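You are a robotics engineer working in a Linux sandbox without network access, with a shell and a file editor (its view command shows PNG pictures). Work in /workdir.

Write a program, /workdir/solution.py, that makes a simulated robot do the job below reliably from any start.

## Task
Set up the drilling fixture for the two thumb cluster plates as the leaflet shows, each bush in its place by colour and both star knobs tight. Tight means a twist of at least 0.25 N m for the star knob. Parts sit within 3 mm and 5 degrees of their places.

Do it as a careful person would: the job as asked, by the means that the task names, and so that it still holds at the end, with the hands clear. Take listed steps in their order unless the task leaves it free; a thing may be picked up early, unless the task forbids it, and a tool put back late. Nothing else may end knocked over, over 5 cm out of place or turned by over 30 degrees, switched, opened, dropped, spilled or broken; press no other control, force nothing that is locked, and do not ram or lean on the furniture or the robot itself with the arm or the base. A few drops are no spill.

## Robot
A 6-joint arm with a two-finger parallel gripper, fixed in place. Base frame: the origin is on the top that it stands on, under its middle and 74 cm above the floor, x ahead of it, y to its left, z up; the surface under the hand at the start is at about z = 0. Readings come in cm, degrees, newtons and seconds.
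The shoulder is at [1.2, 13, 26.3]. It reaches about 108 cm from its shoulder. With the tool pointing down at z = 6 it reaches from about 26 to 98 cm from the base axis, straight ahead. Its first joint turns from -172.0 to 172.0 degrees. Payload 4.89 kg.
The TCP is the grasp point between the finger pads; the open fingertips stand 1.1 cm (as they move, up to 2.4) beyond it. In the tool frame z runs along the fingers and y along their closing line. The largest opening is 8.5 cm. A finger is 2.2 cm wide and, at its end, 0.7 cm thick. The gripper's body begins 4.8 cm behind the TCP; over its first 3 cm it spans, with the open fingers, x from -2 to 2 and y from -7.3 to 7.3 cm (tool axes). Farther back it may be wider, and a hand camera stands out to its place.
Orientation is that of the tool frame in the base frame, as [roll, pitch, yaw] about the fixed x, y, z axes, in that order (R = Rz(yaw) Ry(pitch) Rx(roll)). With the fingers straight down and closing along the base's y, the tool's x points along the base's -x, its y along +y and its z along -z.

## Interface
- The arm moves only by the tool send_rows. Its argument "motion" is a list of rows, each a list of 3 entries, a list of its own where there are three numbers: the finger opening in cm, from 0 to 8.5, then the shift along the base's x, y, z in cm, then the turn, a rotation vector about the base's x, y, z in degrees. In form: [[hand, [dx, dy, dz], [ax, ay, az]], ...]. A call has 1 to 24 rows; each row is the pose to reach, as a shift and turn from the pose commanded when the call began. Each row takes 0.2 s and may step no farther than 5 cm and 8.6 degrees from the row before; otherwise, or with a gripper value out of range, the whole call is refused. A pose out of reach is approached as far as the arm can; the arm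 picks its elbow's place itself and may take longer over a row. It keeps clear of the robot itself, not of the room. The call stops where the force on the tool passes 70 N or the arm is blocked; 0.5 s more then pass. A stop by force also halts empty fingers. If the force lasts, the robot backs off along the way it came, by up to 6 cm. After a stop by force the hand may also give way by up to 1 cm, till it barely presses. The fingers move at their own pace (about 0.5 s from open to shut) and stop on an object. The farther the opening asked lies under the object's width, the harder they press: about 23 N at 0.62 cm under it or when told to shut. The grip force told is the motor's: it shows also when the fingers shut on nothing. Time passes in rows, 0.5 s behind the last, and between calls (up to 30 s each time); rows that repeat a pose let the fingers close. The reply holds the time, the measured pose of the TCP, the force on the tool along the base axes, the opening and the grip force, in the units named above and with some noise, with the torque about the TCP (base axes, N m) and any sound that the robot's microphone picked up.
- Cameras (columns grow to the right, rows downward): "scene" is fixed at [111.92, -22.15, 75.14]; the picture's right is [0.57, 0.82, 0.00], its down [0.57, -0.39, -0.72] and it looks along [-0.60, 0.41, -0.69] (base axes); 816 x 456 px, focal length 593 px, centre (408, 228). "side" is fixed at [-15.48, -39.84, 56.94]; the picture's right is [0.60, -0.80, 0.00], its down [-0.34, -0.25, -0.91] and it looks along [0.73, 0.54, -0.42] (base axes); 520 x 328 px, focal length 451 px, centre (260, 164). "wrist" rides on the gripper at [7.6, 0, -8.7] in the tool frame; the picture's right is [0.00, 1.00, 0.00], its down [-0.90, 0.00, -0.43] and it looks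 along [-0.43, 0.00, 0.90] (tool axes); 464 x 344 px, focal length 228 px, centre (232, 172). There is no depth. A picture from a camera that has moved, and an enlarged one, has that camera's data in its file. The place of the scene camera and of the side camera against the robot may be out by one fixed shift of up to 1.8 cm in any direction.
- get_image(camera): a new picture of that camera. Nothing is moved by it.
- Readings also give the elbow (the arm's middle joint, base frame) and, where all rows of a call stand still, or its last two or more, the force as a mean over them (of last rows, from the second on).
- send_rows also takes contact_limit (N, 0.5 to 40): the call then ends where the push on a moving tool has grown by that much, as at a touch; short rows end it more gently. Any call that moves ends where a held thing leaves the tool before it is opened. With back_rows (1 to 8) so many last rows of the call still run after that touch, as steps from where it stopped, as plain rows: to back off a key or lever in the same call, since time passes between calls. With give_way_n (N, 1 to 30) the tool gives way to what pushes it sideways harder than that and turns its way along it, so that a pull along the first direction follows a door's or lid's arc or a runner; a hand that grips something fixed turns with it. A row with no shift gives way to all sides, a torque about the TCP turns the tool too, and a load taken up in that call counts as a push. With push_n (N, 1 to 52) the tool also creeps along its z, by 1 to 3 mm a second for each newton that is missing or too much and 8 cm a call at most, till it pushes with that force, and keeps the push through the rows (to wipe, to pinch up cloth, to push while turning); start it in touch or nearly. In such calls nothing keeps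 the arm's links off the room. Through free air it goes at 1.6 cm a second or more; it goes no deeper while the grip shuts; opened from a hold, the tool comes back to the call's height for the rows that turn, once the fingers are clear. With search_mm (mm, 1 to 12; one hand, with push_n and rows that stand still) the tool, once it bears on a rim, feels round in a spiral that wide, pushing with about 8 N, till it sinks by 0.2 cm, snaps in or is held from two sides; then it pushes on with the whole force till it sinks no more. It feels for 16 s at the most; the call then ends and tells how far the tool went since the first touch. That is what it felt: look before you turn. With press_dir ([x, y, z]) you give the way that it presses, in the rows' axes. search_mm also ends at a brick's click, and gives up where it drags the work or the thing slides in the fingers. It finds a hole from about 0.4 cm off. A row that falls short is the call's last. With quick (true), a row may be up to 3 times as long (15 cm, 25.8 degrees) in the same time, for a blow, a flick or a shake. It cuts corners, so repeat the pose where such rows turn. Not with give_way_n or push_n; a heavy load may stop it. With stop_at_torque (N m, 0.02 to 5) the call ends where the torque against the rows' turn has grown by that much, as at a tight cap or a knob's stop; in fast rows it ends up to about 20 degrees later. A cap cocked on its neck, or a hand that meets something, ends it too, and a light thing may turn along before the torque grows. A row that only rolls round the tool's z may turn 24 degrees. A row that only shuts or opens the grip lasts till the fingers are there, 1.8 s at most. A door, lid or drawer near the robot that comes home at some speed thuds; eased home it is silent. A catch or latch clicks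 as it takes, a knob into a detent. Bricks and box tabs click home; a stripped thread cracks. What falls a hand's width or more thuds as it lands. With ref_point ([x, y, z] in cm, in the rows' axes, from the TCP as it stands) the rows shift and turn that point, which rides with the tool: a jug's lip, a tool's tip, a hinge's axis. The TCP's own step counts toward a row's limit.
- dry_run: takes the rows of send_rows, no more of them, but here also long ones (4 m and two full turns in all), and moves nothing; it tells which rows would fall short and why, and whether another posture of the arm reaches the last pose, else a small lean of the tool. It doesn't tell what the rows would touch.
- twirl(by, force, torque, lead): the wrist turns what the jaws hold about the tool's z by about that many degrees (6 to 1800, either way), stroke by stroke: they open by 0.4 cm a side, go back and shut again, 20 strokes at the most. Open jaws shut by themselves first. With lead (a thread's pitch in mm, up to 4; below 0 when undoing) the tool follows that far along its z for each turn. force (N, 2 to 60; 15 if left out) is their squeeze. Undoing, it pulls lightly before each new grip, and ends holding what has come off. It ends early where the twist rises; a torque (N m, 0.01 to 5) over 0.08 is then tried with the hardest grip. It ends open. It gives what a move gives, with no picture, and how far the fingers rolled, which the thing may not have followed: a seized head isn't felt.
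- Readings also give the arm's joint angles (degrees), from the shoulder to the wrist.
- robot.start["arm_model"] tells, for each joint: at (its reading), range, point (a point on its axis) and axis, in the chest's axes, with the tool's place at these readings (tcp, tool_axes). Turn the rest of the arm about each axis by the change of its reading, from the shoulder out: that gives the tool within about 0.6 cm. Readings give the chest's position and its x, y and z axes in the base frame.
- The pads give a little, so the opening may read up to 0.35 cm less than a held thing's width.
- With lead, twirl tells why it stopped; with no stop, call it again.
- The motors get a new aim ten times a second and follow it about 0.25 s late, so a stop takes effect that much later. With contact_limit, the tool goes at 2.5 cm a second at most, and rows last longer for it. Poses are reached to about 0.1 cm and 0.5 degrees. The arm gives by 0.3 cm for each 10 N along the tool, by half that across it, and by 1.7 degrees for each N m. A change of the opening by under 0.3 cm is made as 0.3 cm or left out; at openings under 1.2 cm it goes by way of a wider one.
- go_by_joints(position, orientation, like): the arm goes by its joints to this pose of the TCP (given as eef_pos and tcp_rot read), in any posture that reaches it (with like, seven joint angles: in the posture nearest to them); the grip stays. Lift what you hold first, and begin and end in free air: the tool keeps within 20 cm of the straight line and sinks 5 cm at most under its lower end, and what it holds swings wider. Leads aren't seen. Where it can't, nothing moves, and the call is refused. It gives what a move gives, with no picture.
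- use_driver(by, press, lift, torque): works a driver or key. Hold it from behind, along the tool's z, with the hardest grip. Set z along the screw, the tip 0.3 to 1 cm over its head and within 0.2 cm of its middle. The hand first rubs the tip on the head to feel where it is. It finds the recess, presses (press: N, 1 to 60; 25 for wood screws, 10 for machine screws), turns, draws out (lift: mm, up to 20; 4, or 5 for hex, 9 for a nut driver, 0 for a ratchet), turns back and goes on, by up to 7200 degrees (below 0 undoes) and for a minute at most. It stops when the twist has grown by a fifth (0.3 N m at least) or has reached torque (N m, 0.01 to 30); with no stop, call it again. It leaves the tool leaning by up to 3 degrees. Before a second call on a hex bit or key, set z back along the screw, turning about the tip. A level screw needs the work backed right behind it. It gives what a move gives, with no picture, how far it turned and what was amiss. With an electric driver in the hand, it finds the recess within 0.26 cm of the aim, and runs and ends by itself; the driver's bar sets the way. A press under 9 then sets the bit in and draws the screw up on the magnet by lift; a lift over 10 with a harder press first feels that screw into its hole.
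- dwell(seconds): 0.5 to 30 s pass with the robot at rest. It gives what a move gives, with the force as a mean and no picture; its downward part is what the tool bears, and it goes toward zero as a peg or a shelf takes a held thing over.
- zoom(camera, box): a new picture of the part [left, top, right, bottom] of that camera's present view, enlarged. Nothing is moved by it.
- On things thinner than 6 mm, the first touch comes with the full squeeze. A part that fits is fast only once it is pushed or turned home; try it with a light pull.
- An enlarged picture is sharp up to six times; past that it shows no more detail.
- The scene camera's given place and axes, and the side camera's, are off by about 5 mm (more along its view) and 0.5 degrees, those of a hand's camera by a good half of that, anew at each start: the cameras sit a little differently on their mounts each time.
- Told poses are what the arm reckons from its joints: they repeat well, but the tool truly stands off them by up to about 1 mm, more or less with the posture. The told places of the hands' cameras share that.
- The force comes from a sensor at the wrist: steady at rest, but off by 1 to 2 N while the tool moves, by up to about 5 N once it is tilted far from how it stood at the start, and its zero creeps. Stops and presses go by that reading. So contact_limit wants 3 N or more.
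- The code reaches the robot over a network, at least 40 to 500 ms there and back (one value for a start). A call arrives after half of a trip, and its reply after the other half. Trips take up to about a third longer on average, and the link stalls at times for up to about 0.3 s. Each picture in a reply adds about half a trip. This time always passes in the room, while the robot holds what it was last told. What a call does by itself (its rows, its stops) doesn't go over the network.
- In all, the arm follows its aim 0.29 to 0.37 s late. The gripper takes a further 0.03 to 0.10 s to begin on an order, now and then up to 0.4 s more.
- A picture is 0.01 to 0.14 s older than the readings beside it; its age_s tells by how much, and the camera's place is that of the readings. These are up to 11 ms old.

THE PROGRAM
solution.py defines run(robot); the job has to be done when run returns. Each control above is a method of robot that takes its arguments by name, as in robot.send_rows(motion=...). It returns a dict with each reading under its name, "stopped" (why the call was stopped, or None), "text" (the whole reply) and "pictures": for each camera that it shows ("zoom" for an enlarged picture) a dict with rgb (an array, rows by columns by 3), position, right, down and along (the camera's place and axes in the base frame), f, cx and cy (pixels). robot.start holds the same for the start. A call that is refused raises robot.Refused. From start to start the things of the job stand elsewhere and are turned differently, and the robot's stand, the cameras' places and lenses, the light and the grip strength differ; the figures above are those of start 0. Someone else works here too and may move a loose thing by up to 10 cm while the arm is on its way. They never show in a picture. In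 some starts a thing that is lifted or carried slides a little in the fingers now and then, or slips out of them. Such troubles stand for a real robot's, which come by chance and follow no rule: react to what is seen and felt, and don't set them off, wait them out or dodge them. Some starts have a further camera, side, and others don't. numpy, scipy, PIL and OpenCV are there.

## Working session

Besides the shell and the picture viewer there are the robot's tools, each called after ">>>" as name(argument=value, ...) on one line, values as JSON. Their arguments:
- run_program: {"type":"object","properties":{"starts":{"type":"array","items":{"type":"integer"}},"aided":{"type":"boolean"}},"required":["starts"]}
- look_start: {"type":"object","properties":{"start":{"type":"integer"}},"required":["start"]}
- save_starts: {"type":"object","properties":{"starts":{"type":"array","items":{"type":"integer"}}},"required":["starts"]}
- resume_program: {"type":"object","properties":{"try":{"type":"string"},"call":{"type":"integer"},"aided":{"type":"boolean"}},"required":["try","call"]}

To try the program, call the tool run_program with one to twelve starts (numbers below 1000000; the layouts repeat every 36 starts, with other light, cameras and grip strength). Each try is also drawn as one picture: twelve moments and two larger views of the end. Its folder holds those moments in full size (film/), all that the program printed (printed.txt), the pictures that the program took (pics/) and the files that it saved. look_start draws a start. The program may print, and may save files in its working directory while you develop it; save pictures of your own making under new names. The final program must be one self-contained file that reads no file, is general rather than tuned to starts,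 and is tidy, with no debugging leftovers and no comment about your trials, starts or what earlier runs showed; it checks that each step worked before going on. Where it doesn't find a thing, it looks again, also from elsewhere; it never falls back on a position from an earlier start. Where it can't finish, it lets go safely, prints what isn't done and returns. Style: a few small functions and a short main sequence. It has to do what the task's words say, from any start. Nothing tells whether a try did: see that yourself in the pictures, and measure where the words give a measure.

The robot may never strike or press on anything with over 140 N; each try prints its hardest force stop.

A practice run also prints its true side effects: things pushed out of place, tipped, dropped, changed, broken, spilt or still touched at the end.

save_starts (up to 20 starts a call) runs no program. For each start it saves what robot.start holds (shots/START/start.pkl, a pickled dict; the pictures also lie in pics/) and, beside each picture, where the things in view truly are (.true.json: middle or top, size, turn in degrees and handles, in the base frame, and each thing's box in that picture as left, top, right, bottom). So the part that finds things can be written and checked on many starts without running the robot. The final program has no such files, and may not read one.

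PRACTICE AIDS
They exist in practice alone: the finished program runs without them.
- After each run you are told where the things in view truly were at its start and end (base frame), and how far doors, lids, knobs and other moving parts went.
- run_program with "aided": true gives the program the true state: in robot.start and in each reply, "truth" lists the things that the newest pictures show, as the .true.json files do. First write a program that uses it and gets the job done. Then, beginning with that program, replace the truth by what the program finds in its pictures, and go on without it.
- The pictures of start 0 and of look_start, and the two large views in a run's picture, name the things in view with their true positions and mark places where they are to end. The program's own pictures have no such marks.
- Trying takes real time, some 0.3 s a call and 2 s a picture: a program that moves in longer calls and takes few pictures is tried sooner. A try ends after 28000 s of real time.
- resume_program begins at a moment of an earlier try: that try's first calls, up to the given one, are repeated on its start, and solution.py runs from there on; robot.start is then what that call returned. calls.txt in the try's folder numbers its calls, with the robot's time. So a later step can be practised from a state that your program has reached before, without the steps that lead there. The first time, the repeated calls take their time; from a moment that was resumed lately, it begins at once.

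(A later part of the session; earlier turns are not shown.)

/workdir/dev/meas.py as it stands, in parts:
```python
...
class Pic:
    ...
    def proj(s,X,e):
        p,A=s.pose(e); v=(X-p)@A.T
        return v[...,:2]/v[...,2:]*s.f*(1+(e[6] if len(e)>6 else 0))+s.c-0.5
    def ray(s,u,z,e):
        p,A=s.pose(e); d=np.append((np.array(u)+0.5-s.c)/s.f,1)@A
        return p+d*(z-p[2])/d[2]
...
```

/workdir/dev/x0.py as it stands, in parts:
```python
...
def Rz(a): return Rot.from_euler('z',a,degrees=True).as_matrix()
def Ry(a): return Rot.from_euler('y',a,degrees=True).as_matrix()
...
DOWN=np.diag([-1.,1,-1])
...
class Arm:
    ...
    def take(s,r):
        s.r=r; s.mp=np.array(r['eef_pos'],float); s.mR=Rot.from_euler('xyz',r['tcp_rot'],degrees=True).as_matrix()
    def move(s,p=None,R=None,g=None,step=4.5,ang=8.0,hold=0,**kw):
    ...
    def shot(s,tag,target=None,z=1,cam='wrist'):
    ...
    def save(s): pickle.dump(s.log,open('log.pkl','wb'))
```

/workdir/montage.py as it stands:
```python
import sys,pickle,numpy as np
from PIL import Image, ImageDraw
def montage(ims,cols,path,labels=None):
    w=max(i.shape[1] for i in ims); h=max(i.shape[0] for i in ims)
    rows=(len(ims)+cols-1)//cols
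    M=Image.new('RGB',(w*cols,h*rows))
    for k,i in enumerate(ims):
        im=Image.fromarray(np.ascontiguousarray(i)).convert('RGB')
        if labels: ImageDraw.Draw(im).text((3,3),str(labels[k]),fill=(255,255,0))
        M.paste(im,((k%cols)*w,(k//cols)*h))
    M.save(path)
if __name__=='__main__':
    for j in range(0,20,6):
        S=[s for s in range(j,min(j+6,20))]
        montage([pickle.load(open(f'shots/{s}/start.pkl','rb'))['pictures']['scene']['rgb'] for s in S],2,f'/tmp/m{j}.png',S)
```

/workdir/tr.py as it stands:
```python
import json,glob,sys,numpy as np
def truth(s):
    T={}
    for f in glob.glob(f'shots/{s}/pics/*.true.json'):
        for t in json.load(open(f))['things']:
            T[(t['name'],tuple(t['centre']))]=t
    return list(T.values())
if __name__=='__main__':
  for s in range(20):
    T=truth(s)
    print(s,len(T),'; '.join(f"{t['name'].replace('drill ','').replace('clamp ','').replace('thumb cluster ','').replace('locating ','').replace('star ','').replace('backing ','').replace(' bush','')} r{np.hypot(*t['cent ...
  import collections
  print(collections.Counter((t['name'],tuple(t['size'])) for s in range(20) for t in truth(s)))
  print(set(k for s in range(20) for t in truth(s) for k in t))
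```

View /tmp/a.png

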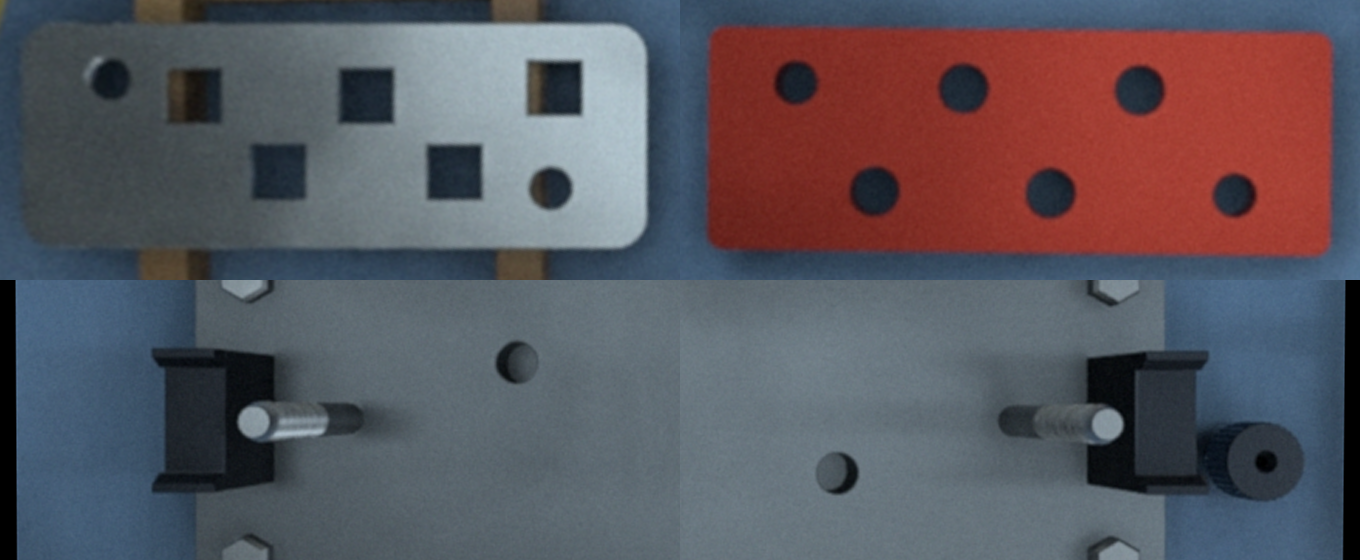

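```bash
cd /workdir; cat > dev/e2.py <<'EOF'
def run(robot):
    a=Arm(robot)
    az=np.degrees(np.arctan2(-5+22.15,50-111.92))   # direction of view
    for yaw in (az+180, az+270):
        a.move([50,-5,14],Rz(yaw)@DOWN,hold=2)
        for g in ((8.5,5.6,2.0) if yaw==az+180 else (2.0,)):
            a.move(g=g,hold=4)
            a.shot(f'g{g}',a.mp+[0,0,8],2.5,'scene'); a.shot(f'g{g}',a.mp+[0,0,1.5],6,'scene'); a.shot('w')
    a.move([50,-5,4],DOWN)
    for g in (8.5,7,5.6,4,3,2,1,0):
        a.move([50,-5,3.0],g=g,hold=3)
        f0=np.array(a.r['mean force'])
        t=a.r['time_s']
        r=a.move([50,-5,0.5],step=0.2,contact_limit=4)
        print(g,r['gripper_width'],r['eef_pos'],r['wrist_force'],r['time_s']-t)
        r=robot.dwell(seconds=0.5); print('   ',r['eef_pos'],np.array(r['mean force'])-f0)
        a.take(r); a.p=a.mp.copy(); a.R=DOWN
        a.move([50,-5,3.0],hold=2); print('   back',a.mp)
    a.move([50,-5,25],g=8.5)
    a.move([30,0,35],Ry(30)@DOWN,hold=2); a.shot('plat')
    a.move([45,20,35],Rz(90)@DOWN,hold=2); a.shot('leaf')
    a.save()
EOF
cat dev/x0.py dev/e2.py > solution.py
```

```text
(no output)
```

>>> run_program(starts=[0])

```text
start 0: the program ran to its end; ended at 74 s after 56 calls; force stops 0; side effects: none; picture: runs/007_start0/film.png
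truly, at the start (base frame, cm): backing board middle [48.5, 28.8, 0.5], turned 2.0 degrees; thumb cluster plate middle [22.6, 12.0, 1.6], turned 16.0 degrees; thumb cluster plate middle [19.9, 20.8, 1.6], turned 18.0 degrees; drill template middle [66.2, 29.6, 0.5], turned 177.0 degrees; wide drill bush middle [69.0, 4.9, 1.0], turned -164.0 degrees; narrow drill bush middle [66.1, 17.5, 1.0], turned 165.0 degrees; narrow drill bush middle [82.5, 27.7, 1.0], turned 157.0 degrees; wide drill bush middle [80.9, 6.8, 1.0], turned -9.0 degrees; locating pin middle [71.8, 20.5, 3.0], turned -1.0 degrees; clamp strap middle [47.8, 8.2, 0.5], turned 151.0 degrees; clamp washer middle [79.8, 20.3, 2.2], turned -1.0 degrees; locating pin middle [75.8, 20.4, 3.0], turned -1.0 degrees; clamp strap middle [69.2, 10.5, 0.5], turned -176.0 degrees; clamp washer middle [83.8, 20.2, 2.2], turned -1.0 degrees; star knob middle [75.5, 39.0, 1.3], turned 83.0 degrees; star knob middle [79.5, 47.3, 1.3], turned 12.0 degrees
truly, at the end (base frame, cm): backing board middle [48.5, 28.8, 0.5], turned 2.0 degrees; thumb cluster plate middle [22.6, 12.0, 1.6], turned 16.0 degrees; thumb cluster plate middle [19.9, 20.8, 1.6], turned 18.0 degrees; drill template middle [66.2, 29.6, 0.5], turned 177.0 degrees; wide drill bush middle [69.0, 4.9, 1.0], turned -164.0 degrees; narrow drill bush middle [66.1, 17.5, 1.0], turned 165.0 degrees; narrow drill bush middle [82.5, 27.7, 1.0], turned 157.0 degrees; wide drill bush middle [80.9, 6.8, 1.0], turned -9.0 degrees; locating pin middle [71.8, 20.5, 3.0], turned -1.0 degrees; clamp strap middle [47.8, 8.2, 0.5], turned 151.0 degrees; clamp washer middle [79.8, 20.3, 2.2], turned -1.0 degrees; locating pin middle [75.8, 20.4, 3.0], turned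 -1.0 degrees; clamp strap middle [69.2, 10.5, 0.5], turned -176.0 degrees; clamp washer middle [83.8, 20.2, 2.2], turned -1.0 degrees; star knob middle [75.5, 39.0, 1.3], turned 83.0 degrees; star knob middle [79.5, 47.3, 1.3], turned 12.0 degrees
STOP stopped in row 12: the force on the tool changed by as much as was asked; the commanded pose now lies on the row's line, as far along as the tool got
8.5 8.53 [50.02, -5.01, 1.08] [-0.9, -0.7, 2.1] 3.0
    [50.02, -5.01, 1.09] [-0.51 -0.68  1.31]
   back [50.01 -4.99  2.96]
STOP stopped in row 9: the force on the tool changed by as much as was asked; the commanded pose now lies on the row's line, as far along as the tool got
7 7.04 [50.02, -5.0, 1.6] [-0.3, -0.6, 0.9] 2.400000000000002
    [50.01, -5.0, 1.61] [0.37 0.09 0.94]
   back [49.98 -4.99  3.  ]
STOP stopped in row 8: the force on the tool changed by as much as was asked; the commanded pose now lies on the row's line, as far along as the tool got
5.6 5.64 [49.98, -4.99, 1.97] [-0.4, -0.1, 1.9] 2.0999999999999943
    [49.98, -4.99, 1.98] [0.29 0.83 1.17]
   back [49.96 -5.    2.98]
STOP stopped in row 6: the force on the tool changed by as much as was asked; the commanded pose now lies on the row's line, as far along as the tool got
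4 4.04 [49.96, -5.0, 2.23] [-0.2, -0.5, 1.3] 1.8000000000000043
    [49.96, -5.0, 2.23] [0.07 0.32 0.05]
   back [50.   -4.98  2.99]
STOP stopped in row 6: the force on the tool changed by as much as was asked; the commanded pose now lies on the row's line, as far along as the tool got
3 3.04 [50.02, -5.04, 2.36] [-0.9, -0.3, 0.9] 1.7000000000000028
    [50.02, -5.04, 2.36] [ 0.16  0.54 -0.27]
   back [50.04 -4.97  2.96]
STOP stopped in row 6: the force on the tool changed by as much as was asked; the commanded pose now lies on the row's line, as far along as the tool got
2 2.04 [50.03, -4.96, 2.41] [-0.3, -1.1, 0.8] 1.6999999999999957
    [50.03, -4.96, 2.41] [ 0.18 -1.27  0.06]
   back [50.05 -4.97  2.99]
STOP stopped in row 5: the force on the tool changed by as much as was asked; the commanded pose now lies on the row's line, as far along as the tool got
1 1.04 [50.06, -4.97, 2.42] [-0.6, -0.1, 1.8] 1.6000000000000014
    [50.06, -4.97, 2.42] [-0.06  0.05  0.98]
   back [49.92 -5.02  2.95]
STOP stopped in row 5: the force on the tool changed by as much as was asked; the commanded pose now lies on the row's line, as far along as the tool got
0 0.0 [49.91, -5.02, 2.39] [-0.1, -0.4, 1.6] 1.6000000000000014
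    [49.91, -5.02, 2.39] [-0.01 -0.14  0.96]
   back [50.05 -4.99  2.98]
```

```bash
cd /workdir; d=$(ls -d runs/* | tail -1); head -30 $d/printed.txt; python3 - <<EOF
import pickle,sys,numpy as np
sys.path.append('dev')
from montage import montage
from meas import *
L=pickle.load(open('$d/log.pkl','rb'))
ims=[]
# rectify onto the vertical plane through the TCP facing the camera, with 1 cm grid
for i,k in ((0,22),(3,22),(6,22),(9,22)):
    l=L[i]; P=Pic(l['pic']); ax=l['R'][:,1] if i<9 else l['R'][:,0]
    xs,zs=np.meshgrid(np.arange(-10*k,10*k)/k,np.arange(22*k,-5*k,-1)/k)
    X=l['p']+xs[...,None]*ax+zs[...,None]*[0,0,1.]
    u=P.proj(X,np.zeros(6)).astype(np.float32); im=cv2.remap(P.rgb,u[...,0],u[...,1],cv2.INTER_CUBIC)
    im=(255*(im/255.)**.55).astype(np.uint8)
    im[::2*k,::3]=[255,255,0]; im[::3,::2*k]=[255,255,0]; im[22*k,:]=[255,0,0]; im[:,10*k]=[255,0,0]
    ims.append(im)
montage(ims,4,'/tmp/a.png')
montage([L[-2]['pic']['rgb'],L[-1]['pic']['rgb'],L[8]['pic']['rgb']],3,'/tmp/b.png')
EOF
```

```text
STOP stopped in row 12: the force on the tool changed by as much as was asked; the commanded pose now lies on the row's line, as far along as the tool got
8.5 8.53 [50.02, -5.01, 1.08] [-0.9, -0.7, 2.1] 3.0
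    [50.02, -5.01, 1.09] [-0.51 -0.68  1.31]
   back [50.01 -4.99  2.96]
STOP stopped in row 9: the force on the tool changed by as much as was asked; the commanded pose now lies on the row's line, as far along as the tool got
7 7.04 [50.02, -5.0, 1.6] [-0.3, -0.6, 0.9] 2.400000000000002
    [50.01, -5.0, 1.61] [0.37 0.09 0.94]
   back [49.98 -4.99  3.  ]
STOP stopped in row 8: the force on the tool changed by as much as was asked; the commanded pose now lies on the row's line, as far along as the tool got
5.6 5.64 [49.98, -4.99, 1.97] [-0.4, -0.1, 1.9] 2.0999999999999943
    [49.98, -4.99, 1.98] [0.29 0.83 1.17]
   back [49.96 -5.    2.98]
STOP stopped in row 6: the force on the tool changed by as much as was asked; the commanded pose now lies on the row's line, as far along as the tool got
4 4.04 [49.96, -5.0, 2.23] [-0.2, -0.5, 1.3] 1.8000000000000043
    [49.96, -5.0, 2.23] [0.07 0.32 0.05]
   back [50.   -4.98  2.99]
STOP stopped in row 6: the force on the tool changed by as much as was asked; the commanded pose now lies on the row's line, as far along as the tool got
3 3.04 [50.02, -5.04, 2.36] [-0.9, -0.3, 0.9] 1.7000000000000028
    [50.02, -5.04, 2.36] [ 0.16  0.54 -0.27]
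   back [50.04 -4.97  2.96]
STOP stopped in row 6: the force on the tool changed by as much as was asked; the commanded pose now lies on the row's line, as far along as the tool got
2 2.04 [50.03, -4.96, 2.41] [-0.3, -1.1, 0.8] 1.6999999999999957
    [50.03, -4.96, 2.41] [ 0.18 -1.27  0.06]
   back [50.05 -4.97  2.99]
STOP stopped in row 5: the force on the tool changed by as much as was asked; the commanded pose now lies on the row's line, as far along as the tool got
1 1.04 [50.06, -4.97, 2.42] [-0.6, -0.1, 1.8] 1.6000000000000014
    [50.06, -4.97, 2.42] [-0.06  0.05  0.98]
   back [49.92 -5.02  2.95]
STOP stopped in row 5: the force on the tool changed by as much as was asked; the commanded pose now lies on the row's line, as far along as the tool got
0 0.0 [49.91, -5.02, 2.39] [-0.1, -0.4, 1.6] 1.6000000000000014
```

View /tmp/a.png

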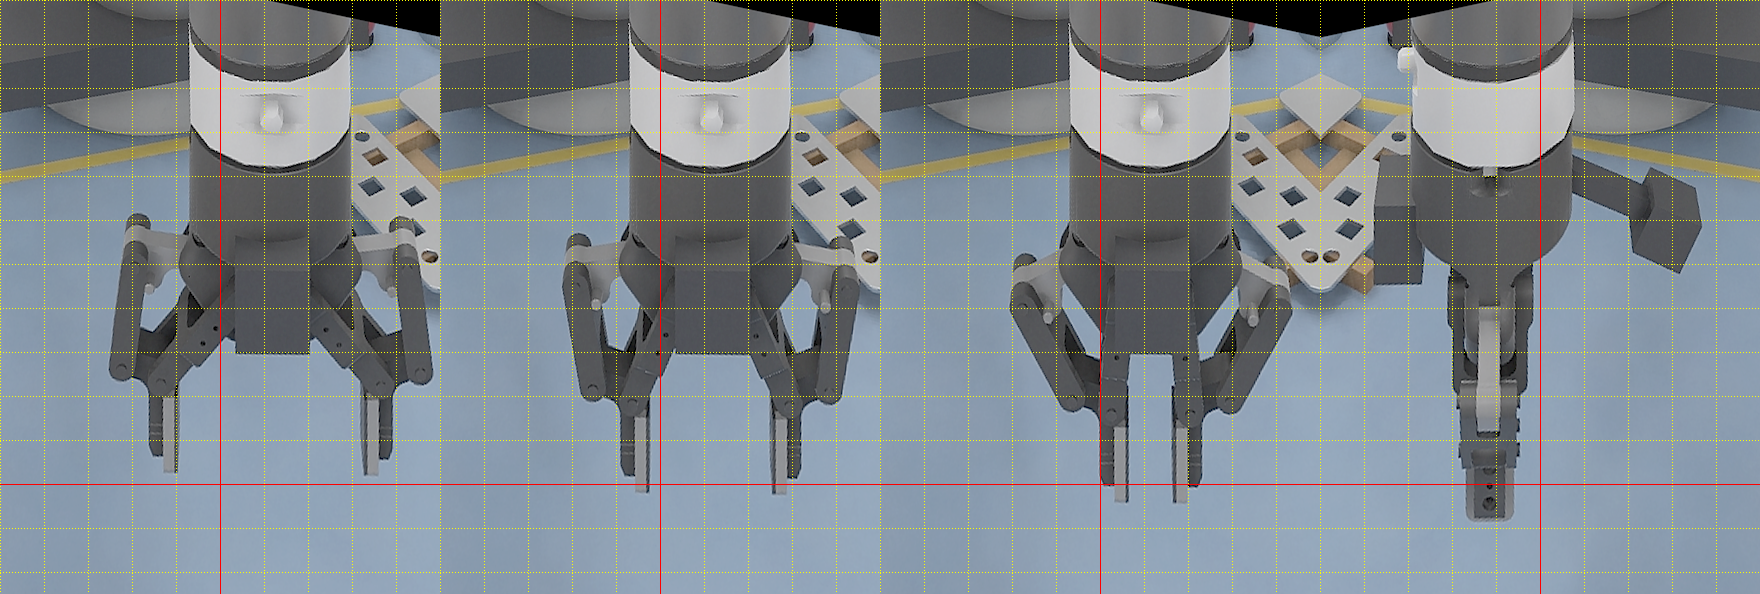

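View /tmp/b.png

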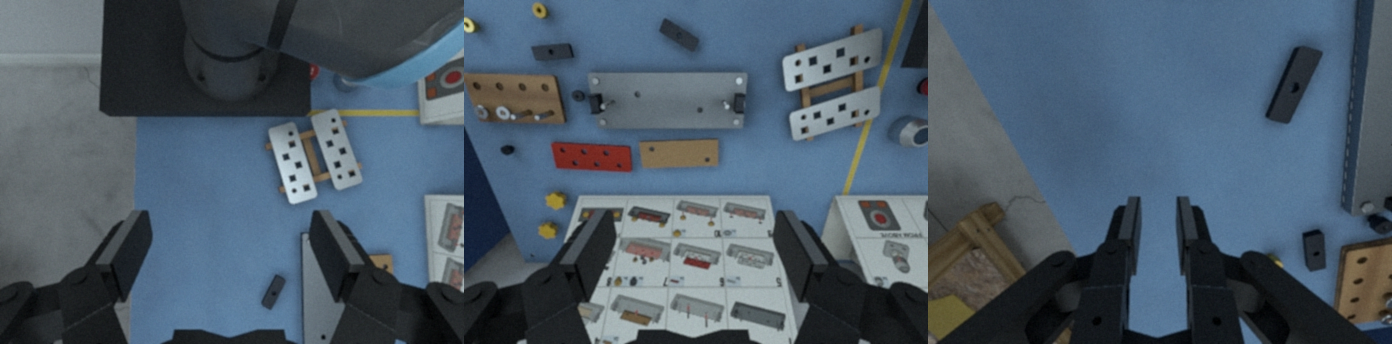

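```bash
cd /workdir
cd dev; cat > m5.py <<'EOF'
from meas import *
import sys,os; os.chdir('..'); sys.path.append('.')
from tr import truth
np.set_printoptions(precision=1,suppress=True,linewidth=170)
L=pickle.load(open('runs/007_start0/log.pkl','rb')); e=np.zeros(6)
P=Pic(L[-2]['pic'])
for z in (7,10): print('plat',z,P.ray((100,114),z,e),P.ray((311,114),z,e))
P=Pic(L[-1]['pic']); print('leaf',P.ray((580-464,196),0,e),P.ray((769-464,196),0,e),P.ray((836-464,197),0,e))
S=Pic(pickle.load(open('shots/0/start.pkl','rb'))['pictures']['scene'])
print([S.ray(u,0,e) for u in [(433,141),(578,259)]])
for u,x in (((500,3),P.ray((769-464,196),0,e)[0]),((679,102),P.ray((580-464,196),0,e)[0])):
    d=S.ray(u,0,e)-S.p; print(S.p+d*(x-S.p[0])/d[0])
print([S.ray(u,10,e) for u in [(71,99),(112,166),(288,110),(243,55)]], 'corner',S.ray((747,283),0,e))
for s in range(20):
    d=pickle.load(open(f'shots/{s}/start.pkl','rb')); c=d['pictures']['scene']; aim=c['position']-c['along']*c['position'][2]/c['along'][2]
    T=truth(s); pins=sorted([t for t in T if 'pin' in t['name']],key=lambda t:np.hypot(*t['centre'][:2]))
    yaw=pins[0]['yaw']; o=np.array(pins[0]['centre'])
    loc=lambda X:((np.array(X)-o)@Rz(yaw))[:2]
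    print(s,yaw,'aim',aim[:2],loc(aim),'robot',loc([6,0,0]),'plates',[(loc(t['centre']),t['yaw']-yaw) for t in T if 'plate' in t['name']], np.array([loc(t['centre']) for t in T]).min(0),np.array([loc(t['centre']) for t in T]).max(0))
EOF
python3 m5.py | sed 's/array//g'
```

```text
plat 7 [ 14.6 -23.    7. ] [14.5 14.1  7. ]
plat 10 [ 15.6 -21.3  10. ] [15.5 13.1 10. ]
leaf [70.9 39.2  0. ] [28.6 39.3  0. ] [13.5 39.6  0. ]
[([27.6, 43. ,  0. ]), ([70.4, 42.8,  0. ])]
[28.6 57.6 27.3]
[70.9 56.7 26.8]
[([-15.8, -18.3,  10. ]), ([ 12.3, -17.5,  10. ]), ([13.6, 16.7, 10. ]), ([-13.4,  18.7,  10. ])] corner [90.4 62.   0. ]
0 -1.0 aim [46.9 22.9] [-24.9   2. ] robot [-65.4 -21.6] plates [(([-49. ,  -9.4]), 17.0), (([-51.9,  -0.6]), 19.0), (([-5.8,  9. ]), 178.0)] [-51.9 -15.6] [12.  26.9]
1 -47.0 aim [ 50.8 -23.5] [-23.2  -2.1] robot [-71.  -18.8] plates [(([-49.6,  -2. ]), 18.0), (([-52.6,   6.7]), 20.0), (([-24.7, -17.1]), -3.0)] [-52.6 -22.9] [13.4 14.3]
2 -90.0 aim [ 20.6 -70.5] [ 7.9 -0.4] robot [-62.6 -15. ] plates [(([-43.4,   0.5]), 6.0), (([-44.7,   9.7]), 9.0), (([-6. ,  8.9]), 4.0)] [-44.7 -22.7] [18.1 19.7]
3 4.0 aim [50.7 28.1] [-25.5   4.3] robot [-72.  -20.6] plates [(([-49.8,  -5.6]), 22.0), (([-53.5,   2.7]), 24.0), (([-9.2, 10.5]), 9.0)] [-53.5 -23.4] [12.  20.4]
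4 -43.0 aim [ 48.1 -18.7] [-26.8   1.2] robot [-70.4 -13.8] plates [(([-45.1,   4.6]), 0.0), (([-45.2,  13.8]), 2.0), (([-4.6,  7.6]), -7.0)] [-45.2 -23.6] [20.1 14.5]
5 4.0 aim [45.5 23.9] [-36.3  10.9] robot [-77.4 -10.2] plates [(([-49. ,   0.6]), 13.0), (([-51.3,   9.6]), 15.0), (([-11.1,  13.1]), -20.0)] [-51.3 -14. ] [13.4 20.8]
6 0.0 aim [51.4 29. ] [-28.5  -0.7] robot [-73.9 -29.7] plates [(([-50.6, -11.7]), 3.0), (([-51.2,  -2.5]), 5.0), (([-7. , 11.6]), 6.0)] [-51.2 -25.9] [13.1 22.3]
7 0.0 aim [44.8 33.6] [-30.2   8.9] robot [-69.  -24.7] plates [(([-48.2,  -5.6]), -5.0), (([-47.5,   3.6]), -3.0), (([-8.1,  8.9]), -17.0)] [-48.2 -18.3] [17.  16.7]
8 -45.0 aim [ 51.5 -27.6] [-19.1  -2.8] robot [-70.8 -15.5] plates [(([-46.1, -11.2]), 38.0), (([-51.9,  -4.1]), 40.0), (([ 1. , 12.3]), 196.0)] [-51.9 -13.4] [14.8 22.6]
9 -45.0 aim [51.7 -7.1] [-23.4   1.8] robot [-60.7 -25.5] plates [(([-52.9,  -7.2]), -31.0), (([-48.4,   0.8]), -29.0), (([-6.9,  9.3]), 4.0)] [-52.9 -18.2] [17.9 16.5]
10 0.0 aim [47.5 30.9] [-22.5   1.2] robot [-64.  -29.7] plates [(([-49.4,  -7.3]), -13.0), (([-47.5,   1.7]), -11.0), (([-10.2,   8.7]), -4.0)] [-49.4 -15.6] [16.4 21.3]
11 -45.0 aim [ 49.9 -16.4] [-28.1  -6. ] robot [-70.7 -25.5] plates [(([-47.7,  -8.4]), 11.0), (([-49.7,   0.6]), 13.0), (([-24. , -20.4]), -54.0)] [-49.7 -23.2] [16.  17.1]
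12 -90.0 aim [ 41.2 -33.7] [-21.3  11.5] robot [-55.  -23.7] plates [(([-47. ,  -8.5]), -14.0), (([-44.9,   0.4]), -12.0), (([-9.7, 10.2]), -8.0)] [-47.  -20.6] [18.3 24.4]
13 -45.0 aim [57.2 -8.7] [-18.3   4.5] robot [-60.7 -25.5] plates [(([-50.4,  -0.2]), -12.0), (([-48.7,   8.8]), -10.0), (([-10.1,  10. ]), -5.0)] [-50.4 -21.7] [13.9 22.7]
14 0.0 aim [47.5 26.3] [-27.5   6.6] robot [-69.  -19.7] plates [(([-47.5,   0.9]), 7.0), (([-48.8,  10. ]), 9.0), (([-2.5, 10.9]), -15.0)] [-48.8 -17. ] [15.6 24.3]
15 -45.0 aim [ 46.8 -19.9] [-27.9  -0.7] robot [-70.8 -15.5] plates [(([-50.1,  -4. ]), -1.0), (([-50.2,   5.2]), 1.0), (([-27.6,  10.3]), 171.0)] [-50.2 -26.5] [12.1 20.6]
16 -45.0 aim [ 65.6 -21. ] [-13.7   1.8] robot [-70.7 -25.5] plates [(([-49.9, -12. ]), -34.0), (([-44.8,  -4.2]), -32.0), (([-6.4,  8.9]), -16.0)] [-49.9 -19.6] [14.5 24. ]
17 0.0 aim [58.7 11.8] [-21.2 -12.9] robot [-73.9 -24.7] plates [(([-50.8,  -8.9]), -24.0), (([-47.2,  -0.4]), -22.0), (([-17.3,  11.6]), -2.0)] [-50.8 -17. ] [15.6 19.8]
18 -46.0 aim [ 44.8 -20.1] [-29.5  -3. ] robot [-71.  -16.9] plates [(([-45.7,  -3.7]), -5.0), (([-45. ,   5.5]), -3.0), (([-11.8,   9.1]), -10.0)] [-45.7 -23.4] [15.4 27.4]
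19 7.0 aim [53.5 14.9] [-25.   -0.1] robot [-74.   -9.1] plates [(([-44.2,  -6.3]), 9.0), (([-45.8,   2.8]), 11.0), (([-5.1, 11. ]), -14.0)] [-45.8 -18.2] [17.9 20.2]
```

```bash
cd /workdir/dev; cat > p1_arm.py <<'EOF'
"""Sets up the drilling fixture for the two thumb cluster plates, as its leaflet shows.

Lengths are in cm, angles in degrees, poses are 4x4 matrices. The fixture's frame has x along
the base, y toward the leaflet and z = 0 on the bench. A part's frame lies under its middle.
"""
from itertools import product

import cv2
import numpy as np
from scipy.ndimage import map_coordinates
from scipy.optimize import least_squares
from scipy.spatial.transform import Rotation


class Trouble(Exception):
    """A step did not work."""


# ---------------------------------------------------------------- geometry

def frame(x=0.0, y=0.0, z=0.0, yaw=0.0, pitch=0.0):
    a, b = np.radians([yaw, pitch])
    ca, sa, cb, sb = np.cos(a), np.sin(a), np.cos(b), np.sin(b)
    return np.array([[ca * cb, -sa, ca * sb, x], [sa * cb, ca, sa * sb, y],
                     [-sb, 0, cb, z], [0, 0, 0, 1.0]])


def twist(shift, turn):
    pose = np.eye(4)
    pose[:3, :3] = Rotation.from_rotvec(turn, degrees=True).as_matrix()
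    pose[:3, 3] = shift
    return pose


def turn_of(pose):
    return Rotation.from_matrix(pose[:3, :3]).as_rotvec(degrees=True)


def inv(pose):
    return np.linalg.inv(pose)


def apply(pose, points):
    return np.asarray(points, float) @ pose[:3, :3].T + pose[:3, 3]


def raised(pose, height):
    return frame(z=height) @ pose


def at_height(pose, z):
    return raised(pose, z - pose[2, 3])


def length(vectors):
    return np.linalg.norm(vectors, axis=-1)


def unit(vectors):
    return vectors / np.maximum(length(vectors), 1e-9)[..., None]


def wrap(angle, period=360.0):
    return (angle + period / 2) % period - period / 2


def bearing(vector):
    return np.degrees(np.arctan2(vector[1], vector[0]))


def apart(a, b):
    return length(a[:2, 3] - b[:2, 3])


def tilt_of(pose):
    return np.degrees(np.arccos(np.clip(pose[2, 2], -1, 1)))


# ---------------------------------------------------------------- the arm

DOWN = np.diag([-1.0, 1.0, -1.0, 1.0])
SHOULDER = np.array([6.0, 0.0, 26.3])
UPPER_ARM, FOREARM, WRIST_ASIDE, WRIST_LINK, HAND_LENGTH = 42.5, 39.2, 13.35, 10.0, 24.2
CAMERA_MOUNT = np.array([[0, -0.9028, -0.4301, 7.644], [1, 0, 0, 0.0],
                         [0, -0.4301, 0.9028, -8.6], [0, 0, 0, 1]])
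MAX_OPENING = 8.5


def tip_reach(opening):
    """How far the fingertips stand beyond the TCP."""
    return np.interp(opening, [0, 1, 2, 3, 4, 5.6, 7, 8.5],
                     [2.39, 2.42, 2.41, 2.36, 2.23, 1.97, 1.61, 1.09])


def posture(tool):
    """The arm's heading, its stretch from shoulder to wrist, and the last joint's angle."""
    wrist = tool[:3, 3] - HAND_LENGTH * tool[:3, 2] - SHOULDER
    aside = np.degrees(np.arcsin(min(1.0, WRIST_ASIDE / length(wrist[:2]))))
    heading = bearing(wrist) - aside
    ahead, left = frame(yaw=heading)[:3, :2].T
    link = unit(np.cross(left, tool[:3, 2]))
    joint = wrist + WRIST_LINK * link
    roll = bearing([tool[:3, 1] @ np.cross(tool[:3, 2], link), -tool[:3, 1] @ link])
    return heading, np.hypot(joint @ ahead, joint[2]), roll


def in_reach(tool, spare=0.5):
    _, stretch, roll = posture(tool)
    return 14 < stretch < UPPER_ARM + FOREARM - spare and abs(roll) < 165


def coordinates(tool):
    """Position, lean and yaw; the yaw is counted on so that the last joint stays in range."""
    axis = np.cross([0, 0, -1.0], tool[:3, 2])
    lean = unit(axis) * tilt_of(tool @ DOWN)
    yaw = bearing((twist(np.zeros(3), -lean) @ tool @ DOWN)[:, 0])
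    heading, _, roll = posture(tool)
    return np.r_[tool[:3, 3], lean, heading - roll + wrap(yaw - heading + roll)]


def from_coordinates(c):
    return twist(c[:3], c[3:6]) @ frame(yaw=c[6]) @ DOWN


def rows_through(poses, step, turn=8.2):
    """Poses at most one row apart, from the first of these through the others."""
    rows = []
    for a, b in zip(poses, poses[1:]):
        a, b = coordinates(a), coordinates(b)
        d = b - a
        count = max(1, int(np.ceil(max(length(d[:3]) / step, length(d[3:]) / turn))))
        rows += [from_coordinates(a + d * (i + 1) / count) for i in range(count)]
    return rows


class Arm:
    """Moves the arm by absolute poses, and keeps its latest readings."""

    def __init__(self, robot):
        self.robot = robot
        self.read(robot.start)
        self.aim = self.pose
        self.opening = min(MAX_OPENING, self.width)

    def read(self, reply):
        self.reply = reply
        turn = Rotation.from_euler("xyz", reply["tcp_rot"], degrees=True)
        self.pose = twist(reply["eef_pos"], turn.as_rotvec(degrees=True))
        self.width = reply["gripper_width"]
        self.force = np.array(reply.get("mean force", reply["wrist_force"]), float)

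    def motion(self, poses):
        return [[float(self.opening), (p[:3, 3] - self.aim[:3, 3]).tolist(),
                 turn_of(p @ inv(self.aim)).tolist()] for p in poses]

    def send(self, poses, **options):
        """Runs these rows; returns why they were stopped, if they were."""
        while poses:
            count = min(len(poses), 24)
            while count > 20 and any(length(turn_of(p @ inv(self.aim))) > 168 for p in poses[:count]):
                count -= 1
            self.read(self.robot.send_rows(motion=self.motion(poses[:count]), **options))
            if self.reply["stopped"]:
                self.aim = self.pose
                return self.reply["stopped"]
            self.aim, poses = poses[count - 1], poses[count:]
        return None

    def move(self, *poses, step=4.8, rest=1, **options):
        rows = rows_through([self.aim, *poses], step)
        return self.send(rows + rows[-1:] * rest, **options)

    def grip(self, opening):
        self.opening = opening
        self.send([self.aim] * 2)

    def can_follow(self, *poses):
        """Asks the robot whether it gets through these poses."""
        rows = rows_through([self.aim, *poses], 60.0, 90.0)
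        return "fall short" not in self.robot.dry_run(motion=self.motion(rows[:24]))["text"]

EOF
cat > e3.py <<'EOF'

import pickle
def run(robot):
    arm=Arm(robot); log=[]
    def shot(tag,box=None,target=None,z=None):
        if target is not None:
            v=apply(inv(arm.pose@CAMERA_MOUNT),target); u=v[:2]/v[2]*227.5+[232,172]
            h=np.array([232,172])/z; u=np.clip(u,h,[464,344]-h); box=[float(x) for x in (*(u-h),*(u+h))]
        pic=robot.zoom(camera='wrist',box=box)['pictures']['zoom']
        log.append(dict(tag=tag,pic=pic,tool=arm.pose,w=arm.width))
    def view(P,dist,yaw,lean,v=110):
        R=frame(yaw=yaw,pitch=lean)@DOWN; C=R@CAMERA_MOUNT
        d=C[:3,:3]@unit(np.array([0,(v-172)/227.5,1])); T=R.copy(); T[:3,3]=np.array(P)-dist*d-C[:3,3]
        return T
    def best(P,dist,yaw,leans,v=110):
        for l in leans:
            T=view(P,dist,yaw,l,v)
            if in_reach(T,1.5): break
        return T
    def go(T):
        s=arm.move(T)
        if s: print('STOP',s)
        if length(arm.pose[:3,3]-T[:3,3])>.5: print('short',T[:3,3],arm.pose[:3,3])
    c=robot.start['pictures']['scene']; aim=c['position']-c['along']*c['position'][2]/c['along'][2]
    things=robot.start['truth']
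    pins=sorted([t for t in things if 'pin' in t['name']],key=lambda t:np.hypot(*t['centre'][:2]))
    F=frame(*pins[0]['centre'][:2],0,pins[0]['yaw'])@frame(-22,-2); fy=pins[0]['yaw']
    arm.move(at_height(arm.aim,40),rest=0)
    go(best(aim,50,bearing(aim-SHOULDER),range(10,-40,-5)))
    shot('first',[0,0,464,344]); shot('s',[0,30,232,202]); shot('s',[232,30,464,202])
    for x in (-24,2,28):
        go(best(apply(F,[x,0,0]),46,fy,range(10,-40,-5),116))
        shot('s',[10,30,242,202]); shot('s',[222,30,454,202])
    # close looks at some parts
    for t in sorted(things,key=lambda t:-np.hypot(*t['centre'][:2])):
        if t['size'][0]>10 or t['tilt'] or hash(str(t['centre']))%1==0 and (int(t['centre'][0]*10)%2==0):
            P=np.array(t['centre'],float); big=t['size'][0]>10
            go(best(P,27 if big else 22,bearing(P-SHOULDER),[25] if 'plate' in t['name'] else range(5,-45,-5)))
            shot(t['name'],target=P,z=2 if big else 3)
    go(view(apply(F,[15,23,4]),22,fy+90,-10)); shot('leaflet',target=apply(F,[15.5,23,4]),z=3)
    shot('leaflet2',[0,0,464,344])
    for yaw,lean,d in ((90,20,24),(0,0,30),(-70,0,20)):
        go(view(apply(F,[0,0,1.8]),d,fy+yaw,lean,130))
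        for x in (-7,7): shot('base',target=apply(F,[x,0,1.8]),z=2.3)
    pickle.dump(dict(log=log,truth=things,F=F),open('log.pkl','wb'))
EOF
cat p1_arm.py e3.py > ../solution.py; python3 - <<'EOF'
import pickle,numpy as np
from p1_arm import *
for s in range(0,20,3):
    d=pickle.load(open(f'../shots/{s}/start.pkl','rb'))
    class R: start=d
    a=Arm(R); print(np.round(posture(a.pose),1),d['joint angles'],d['arm_model']['point'][0],np.round(coordinates(a.pose),1))
T=frame(50,10,10,100,20)@DOWN; print(abs(from_coordinates(coordinates(T))-T).max(),posture(T),coordinates(T))
EOF
```

```text
[20.2 43.3 20.1] [20.2, -9.0, 0.0, 116.2, 107.1, 90.0, 20.1] [6.0, 0.0, 0.0] [39.6 26.6 32.5 -0.   0.1  0.   0.1]
[-32.2  48.9 -32.2] [-32.3, 0.5, 0.0, 106.7, 107.2, 90.0, -32.3] [6.0, 0.0, 0.0] [ 53.6 -14.2  33.    0.    0.    0.    0. ]
[16.2 57.  16.2] [16.1, 11.4, 0.0, 91.6, 103.0, 90.0, 16.1] [6.0, 0.0, 0.0] [56.6 28.6 34.9  0.  -0.   0.  -0. ]
[-75.9  42.5 -76. ] [-76.0, -1.4, 0.0, 117.4, 116.1, 90.0, -76.0] [6.0, 0.0, 0.0] [ 29.7 -39.6  27.4   0.    0.    0.    0.1]
[-75.8  37.7 -75.7] [-75.8, -10.7, 0.0, 125.2, 114.4, 90.0, -75.8] [6.0, 0.0, 0.0] [ 28.2 -33.3  27.6   0.1  -0.    0.   -0.1]
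[-75.   49.6 -75.1] [-75.1, 6.4, 0.0, 105.4, 111.8, 90.0, -75.1] [6.0, 0.0, 0.0] [ 32.1 -46.   29.7   0.    0.    0.    0.1]
[ 3.8 50.5  3.8] [3.7, 9.5, 0.0, 103.7, 113.1, 90.0, 3.7] [6.0, 0.0, 0.0] [58.  16.8 28.6 -0.  -0.  -0.   0. ]
2.220446049250313e-16 (np.float64(6.327076241854524), np.float64(34.86359923915116), np.float64(-93.90793536146232)) [ 50.          10.          10.         -19.69615506  -3.47296355
  -0.         100.        ]
```

>>> run_program(starts=[2,12,14], aided=true)

```text
start 2: the program ran to its end; ended at 43 s after 50 calls; force stops 0; side effects: none; picture: runs/008_start2/film.png
truly, at the start (base frame, cm): backing board middle [30.6, -36.8, 0.5], turned -82.0 degrees; thumb cluster plate middle [21.5, -19.2, 1.6], turned -84.0 degrees; thumb cluster plate middle [30.7, -17.9, 1.6], turned -81.0 degrees; drill template middle [29.9, -56.6, 0.5], turned -86.0 degrees; wide drill bush middle [16.6, -66.6, 1.6], turned -90.0 degrees; narrow drill bush middle [9.6, -65.7, 1.0], turned 99.0 degrees; narrow drill bush middle [8.9, -76.5, 1.0], turned -158.0 degrees; wide drill bush middle [-1.7, -67.1, 1.0], turned 25.0 degrees; locating pin middle [21.0, -62.6, 3.0], turned -90.0 degrees; clamp strap middle [27.2, -71.9, 0.5], turned -87.0 degrees; clamp washer middle [21.0, -70.6, 2.2], turned -90.0 degrees; locating pin middle [21.0, -66.6, 3.0], turned -90.0 degrees; clamp strap middle [1.9, -76.7, 0.5], turned -166.0 degrees; clamp washer middle [21.0, -74.6, 2.2], turned -90.0 degrees; star knob middle [25.4, -80.7, 1.3], turned -85.0 degrees; star knob middle [40.7, -75.4, 1.3], turned -99.0 degrees
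truly, at the end (base frame, cm): backing board middle [30.6, -36.8, 0.5], turned -82.0 degrees; thumb cluster plate middle [21.5, -19.2, 1.6], turned -84.0 degrees; thumb cluster plate middle [30.7, -17.9, 1.6], turned -81.0 degrees; drill template middle [29.9, -56.6, 0.5], turned -86.0 degrees; wide drill bush middle [16.6, -66.6, 1.6], turned -90.0 degrees; narrow drill bush middle [9.6, -65.7, 1.0], turned 99.0 degrees; narrow drill bush middle [8.9, -76.5, 1.0], turned -158.0 degrees; wide drill bush middle [-1.7, -67.1, 1.0], turned 25.0 degrees; locating pin middle [21.0, -62.6, 3.0], turned -90.0 degrees; clamp strap middle [27.2, -71.9, 0.5], turned -87.0 degrees; clamp washer middle [21.0, -70.6, 2.2], turned -90.0 degrees; locating pin middle [21.0, -66.6, 3.0], turned -90.0 degrees; clamp strap middle [1.9, -76.7, 0.5], turned -166.0 degrees; clamp washer middle [21.0, -74.6, 2.2], turned -90.0 degrees; star knob middle [25.4, -80.7, 1.3], turned -85.0 degrees; star knob middle [40.7, -75.4, 1.3], turned -99.0 degrees

start 12: the program ran to its end; ended at 43 s after 40 calls; force stops 0; side effects: none; picture: runs/008_start12/film.png
truly, at the start (base frame, cm): backing board middle [40.4, -25.6, 0.5], turned -90.0 degrees; thumb cluster plate middle [21.2, -8.0, 1.6], turned -104.0 degrees; thumb cluster plate middle [30.1, -10.1, 1.6], turned -102.0 degrees; drill template middle [39.9, -45.3, 0.5], turned -98.0 degrees; wide drill bush middle [9.1, -55.6, 1.0], turned 157.0 degrees; narrow drill bush middle [10.1, -44.7, 1.0], turned -80.0 degrees; narrow drill bush middle [9.1, -63.2, 1.0], turned 149.0 degrees; wide drill bush middle [16.1, -65.9, 1.0], turned -150.0 degrees; locating pin middle [29.7, -55.0, 3.0], turned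 -90.0 degrees; clamp strap middle [39.2, -63.6, 0.5], turned 111.0 degrees; clamp washer middle [29.7, -63.0, 2.2], turned -90.0 degrees; locating pin middle [29.7, -59.0, 3.0], turned -90.0 degrees; clamp strap middle [54.1, -64.8, 0.5], turned 88.0 degrees; clamp washer middle [29.7, -67.0, 2.2], turned -90.0 degrees; star knob middle [34.0, -73.3, 1.3], turned -13.0 degrees; star knob middle [46.6, -69.1, 1.3], turned -127.0 degrees
truly, at the end (base frame, cm): backing board middle [40.4, -25.6, 0.5], turned -90.0 degrees; thumb cluster plate middle [21.2, -8.0, 1.6], turned -104.0 degrees; thumb cluster plate middle [30.1, -10.1, 1.6], turned -102.0 degrees; drill template middle [39.9, -45.3, 0.5], turned -98.0 degrees; wide drill bush middle [9.1, -55.6, 1.0], turned 157.0 degrees; narrow drill bush middle [10.1, -44.7, 1.0], turned -80.0 degrees; narrow drill bush middle [9.1, -63.2, 1.0], turned 149.0 degrees; wide drill bush middle [16.1, -65.9, 1.0], turned -150.0 degrees; locating pin middle [29.7, -55.0, 3.0], turned -90.0 degrees; clamp strap middle [39.2, -63.6, 0.5], turned 111.0 degrees; clamp washer middle [29.7, -63.0, 2.2], turned -90.0 degrees; locating pin middle [29.7, -59.0, 3.0], turned -90.0 degrees; clamp strap middle [54.1, -64.8, 0.5], turned 88.0 degrees; clamp washer middle [29.7, -67.0, 2.2], turned -90.0 degrees; star knob middle [34.0, -73.3, 1.3], turned -13.0 degrees; star knob middle [46.6, -69.1, 1.3], turned -127.0 degrees

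start 14: the program ran to its end; ended at 45 s after 50 calls; force stops 0; side effects: none; picture: runs/008_start14/film.png
truly, at the start (base frame, cm): backing board middle [51.3, 2.7, 0.5], turned -14.0 degrees; thumb cluster plate middle [27.5, 20.6, 1.6], turned 7.0 degrees; thumb cluster plate middle [26.2, 29.7, 1.6], turned 9.0 degrees; drill template middle [72.5, 30.6, 0.5], turned -15.0 degrees; wide drill bush middle [66.6, 9.1, 1.0], turned -121.0 degrees; narrow drill bush middle [73.1, 9.0, 1.0], turned -113.0 degrees; narrow drill bush middle [90.6, 15.5, 0.9], turned 144.0 degrees; wide drill bush middle [77.3, 2.9, 1.0], turned -96.0 degrees; locating pin middle [75.0, 19.7, 3.0], turned 0.0 degrees; clamp strap middle [87.3, 44.0, 0.5], turned 111.0 degrees; clamp washer middle [83.0, 19.7, 2.2], turned 0.0 degrees; locating pin middle [79.0, 19.7, 3.0], turned 0.0 degrees; clamp strap middle [57.3, 31.0, 0.5], turned -116.0 degrees; clamp washer middle [87.0, 19.7, 2.2], turned 0.0 degrees; star knob middle [89.4, 26.3, 1.3], turned -16.0 degrees; star knob middle [81.0, 41.8, 1.3], turned 21.0 degrees
truly, at the end (base frame, cm): backing board middle [51.3, 2.7, 0.5], turned -14.0 degrees; thumb cluster plate middle [27.5, 20.6, 1.6], turned 7.0 degrees; thumb cluster plate middle [26.2, 29.7, 1.6], turned 9.0 degrees; drill template middle [72.5, 30.6, 0.5], turned -15.0 degrees; wide drill bush middle [66.6, 9.1, 1.0], turned -121.0 degrees; narrow drill bush middle [73.1, 9.0, 1.0], turned -113.0 degrees; narrow drill bush middle [90.6, 15.5, 0.9], turned 144.0 degrees; wide drill bush middle [77.3, 2.9, 1.0], turned -96.0 degrees; locating pin middle [75.0, 19.7, 3.0], turned 0.0 degrees; clamp strap middle [87.3, 44.0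, 0.5], turned 111.0 degrees; clamp washer middle [83.0, 19.7, 2.2], turned 0.0 degrees; locating pin middle [79.0, 19.7, 3.0], turned 0.0 degrees; clamp strap middle [57.3, 31.0, 0.5], turned -116.0 degrees; clamp washer middle [87.0, 19.7, 2.2], turned 0.0 degrees; star knob middle [89.4, 26.3, 1.3], turned -16.0 degrees; star knob middle [81.0, 41.8, 1.3], turned 21.0 degrees
short [81.74540347 34.85427588 15.58341775] [82.09 31.49 15.56]
short [79.67358892 21.0343435  15.67532329] [80.1  17.77 15.66]
short [71.40645061  9.82176073 13.67532329] [71.82  6.51 13.62]
short [55.69684792  2.96206378 18.1545997 ] [56.14 -0.44 18.16]
short [31.92354275 38.1153079  16.68341775] [32.2  34.74 16.7 ]
short [34.8485634  27.64094912 16.68341775] [35.17 24.26 16.66]
short [68.         42.11411297 17.50137071] [68.35 38.7  17.52]
short [53.         24.02776208 15.01381238] [53.41 20.65 15.01]
short [52.87245166 17.7        22.1764301 ] [53.25 14.31 22.17]
short [53.84238459 15.38556736 12.51762007] [54.16 11.98 12.49]
```

```bash
ls /workdir/runs
```

```text
002_start0
003_start17
004_start0
005_start0
006_start0
007_start0
008_start12
008_start14
008_start2
```

```bash
cd /workdir; cat runs/008_start14/printed.txt | head -3; python3 - <<EOF
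import pickle,sys,numpy as np
from montage import montage
ims=[];lab=[]
for s in (12,14):
    L=pickle.load(open(f'runs/008_start{s}/log.pkl','rb'))['log']
    K=[l for l in L if l['tag'] in ('first','s','leaflet')][0:1]+[l for l in L if l['tag'] in ('s','leaflet')][2:]
    ims+=[l['pic']['rgb'] for l in K]; lab+=[f"{s} {l['tag']}" for l in K]
montage(ims,4,'/tmp/a.png',lab)
EOF
```

```text
short [81.74540347 34.85427588 15.58341775] [82.09 31.49 15.56]
short [79.67358892 21.0343435  15.67532329] [80.1  17.77 15.66]
short [71.40645061  9.82176073 13.67532329] [71.82  6.51 13.62]
```

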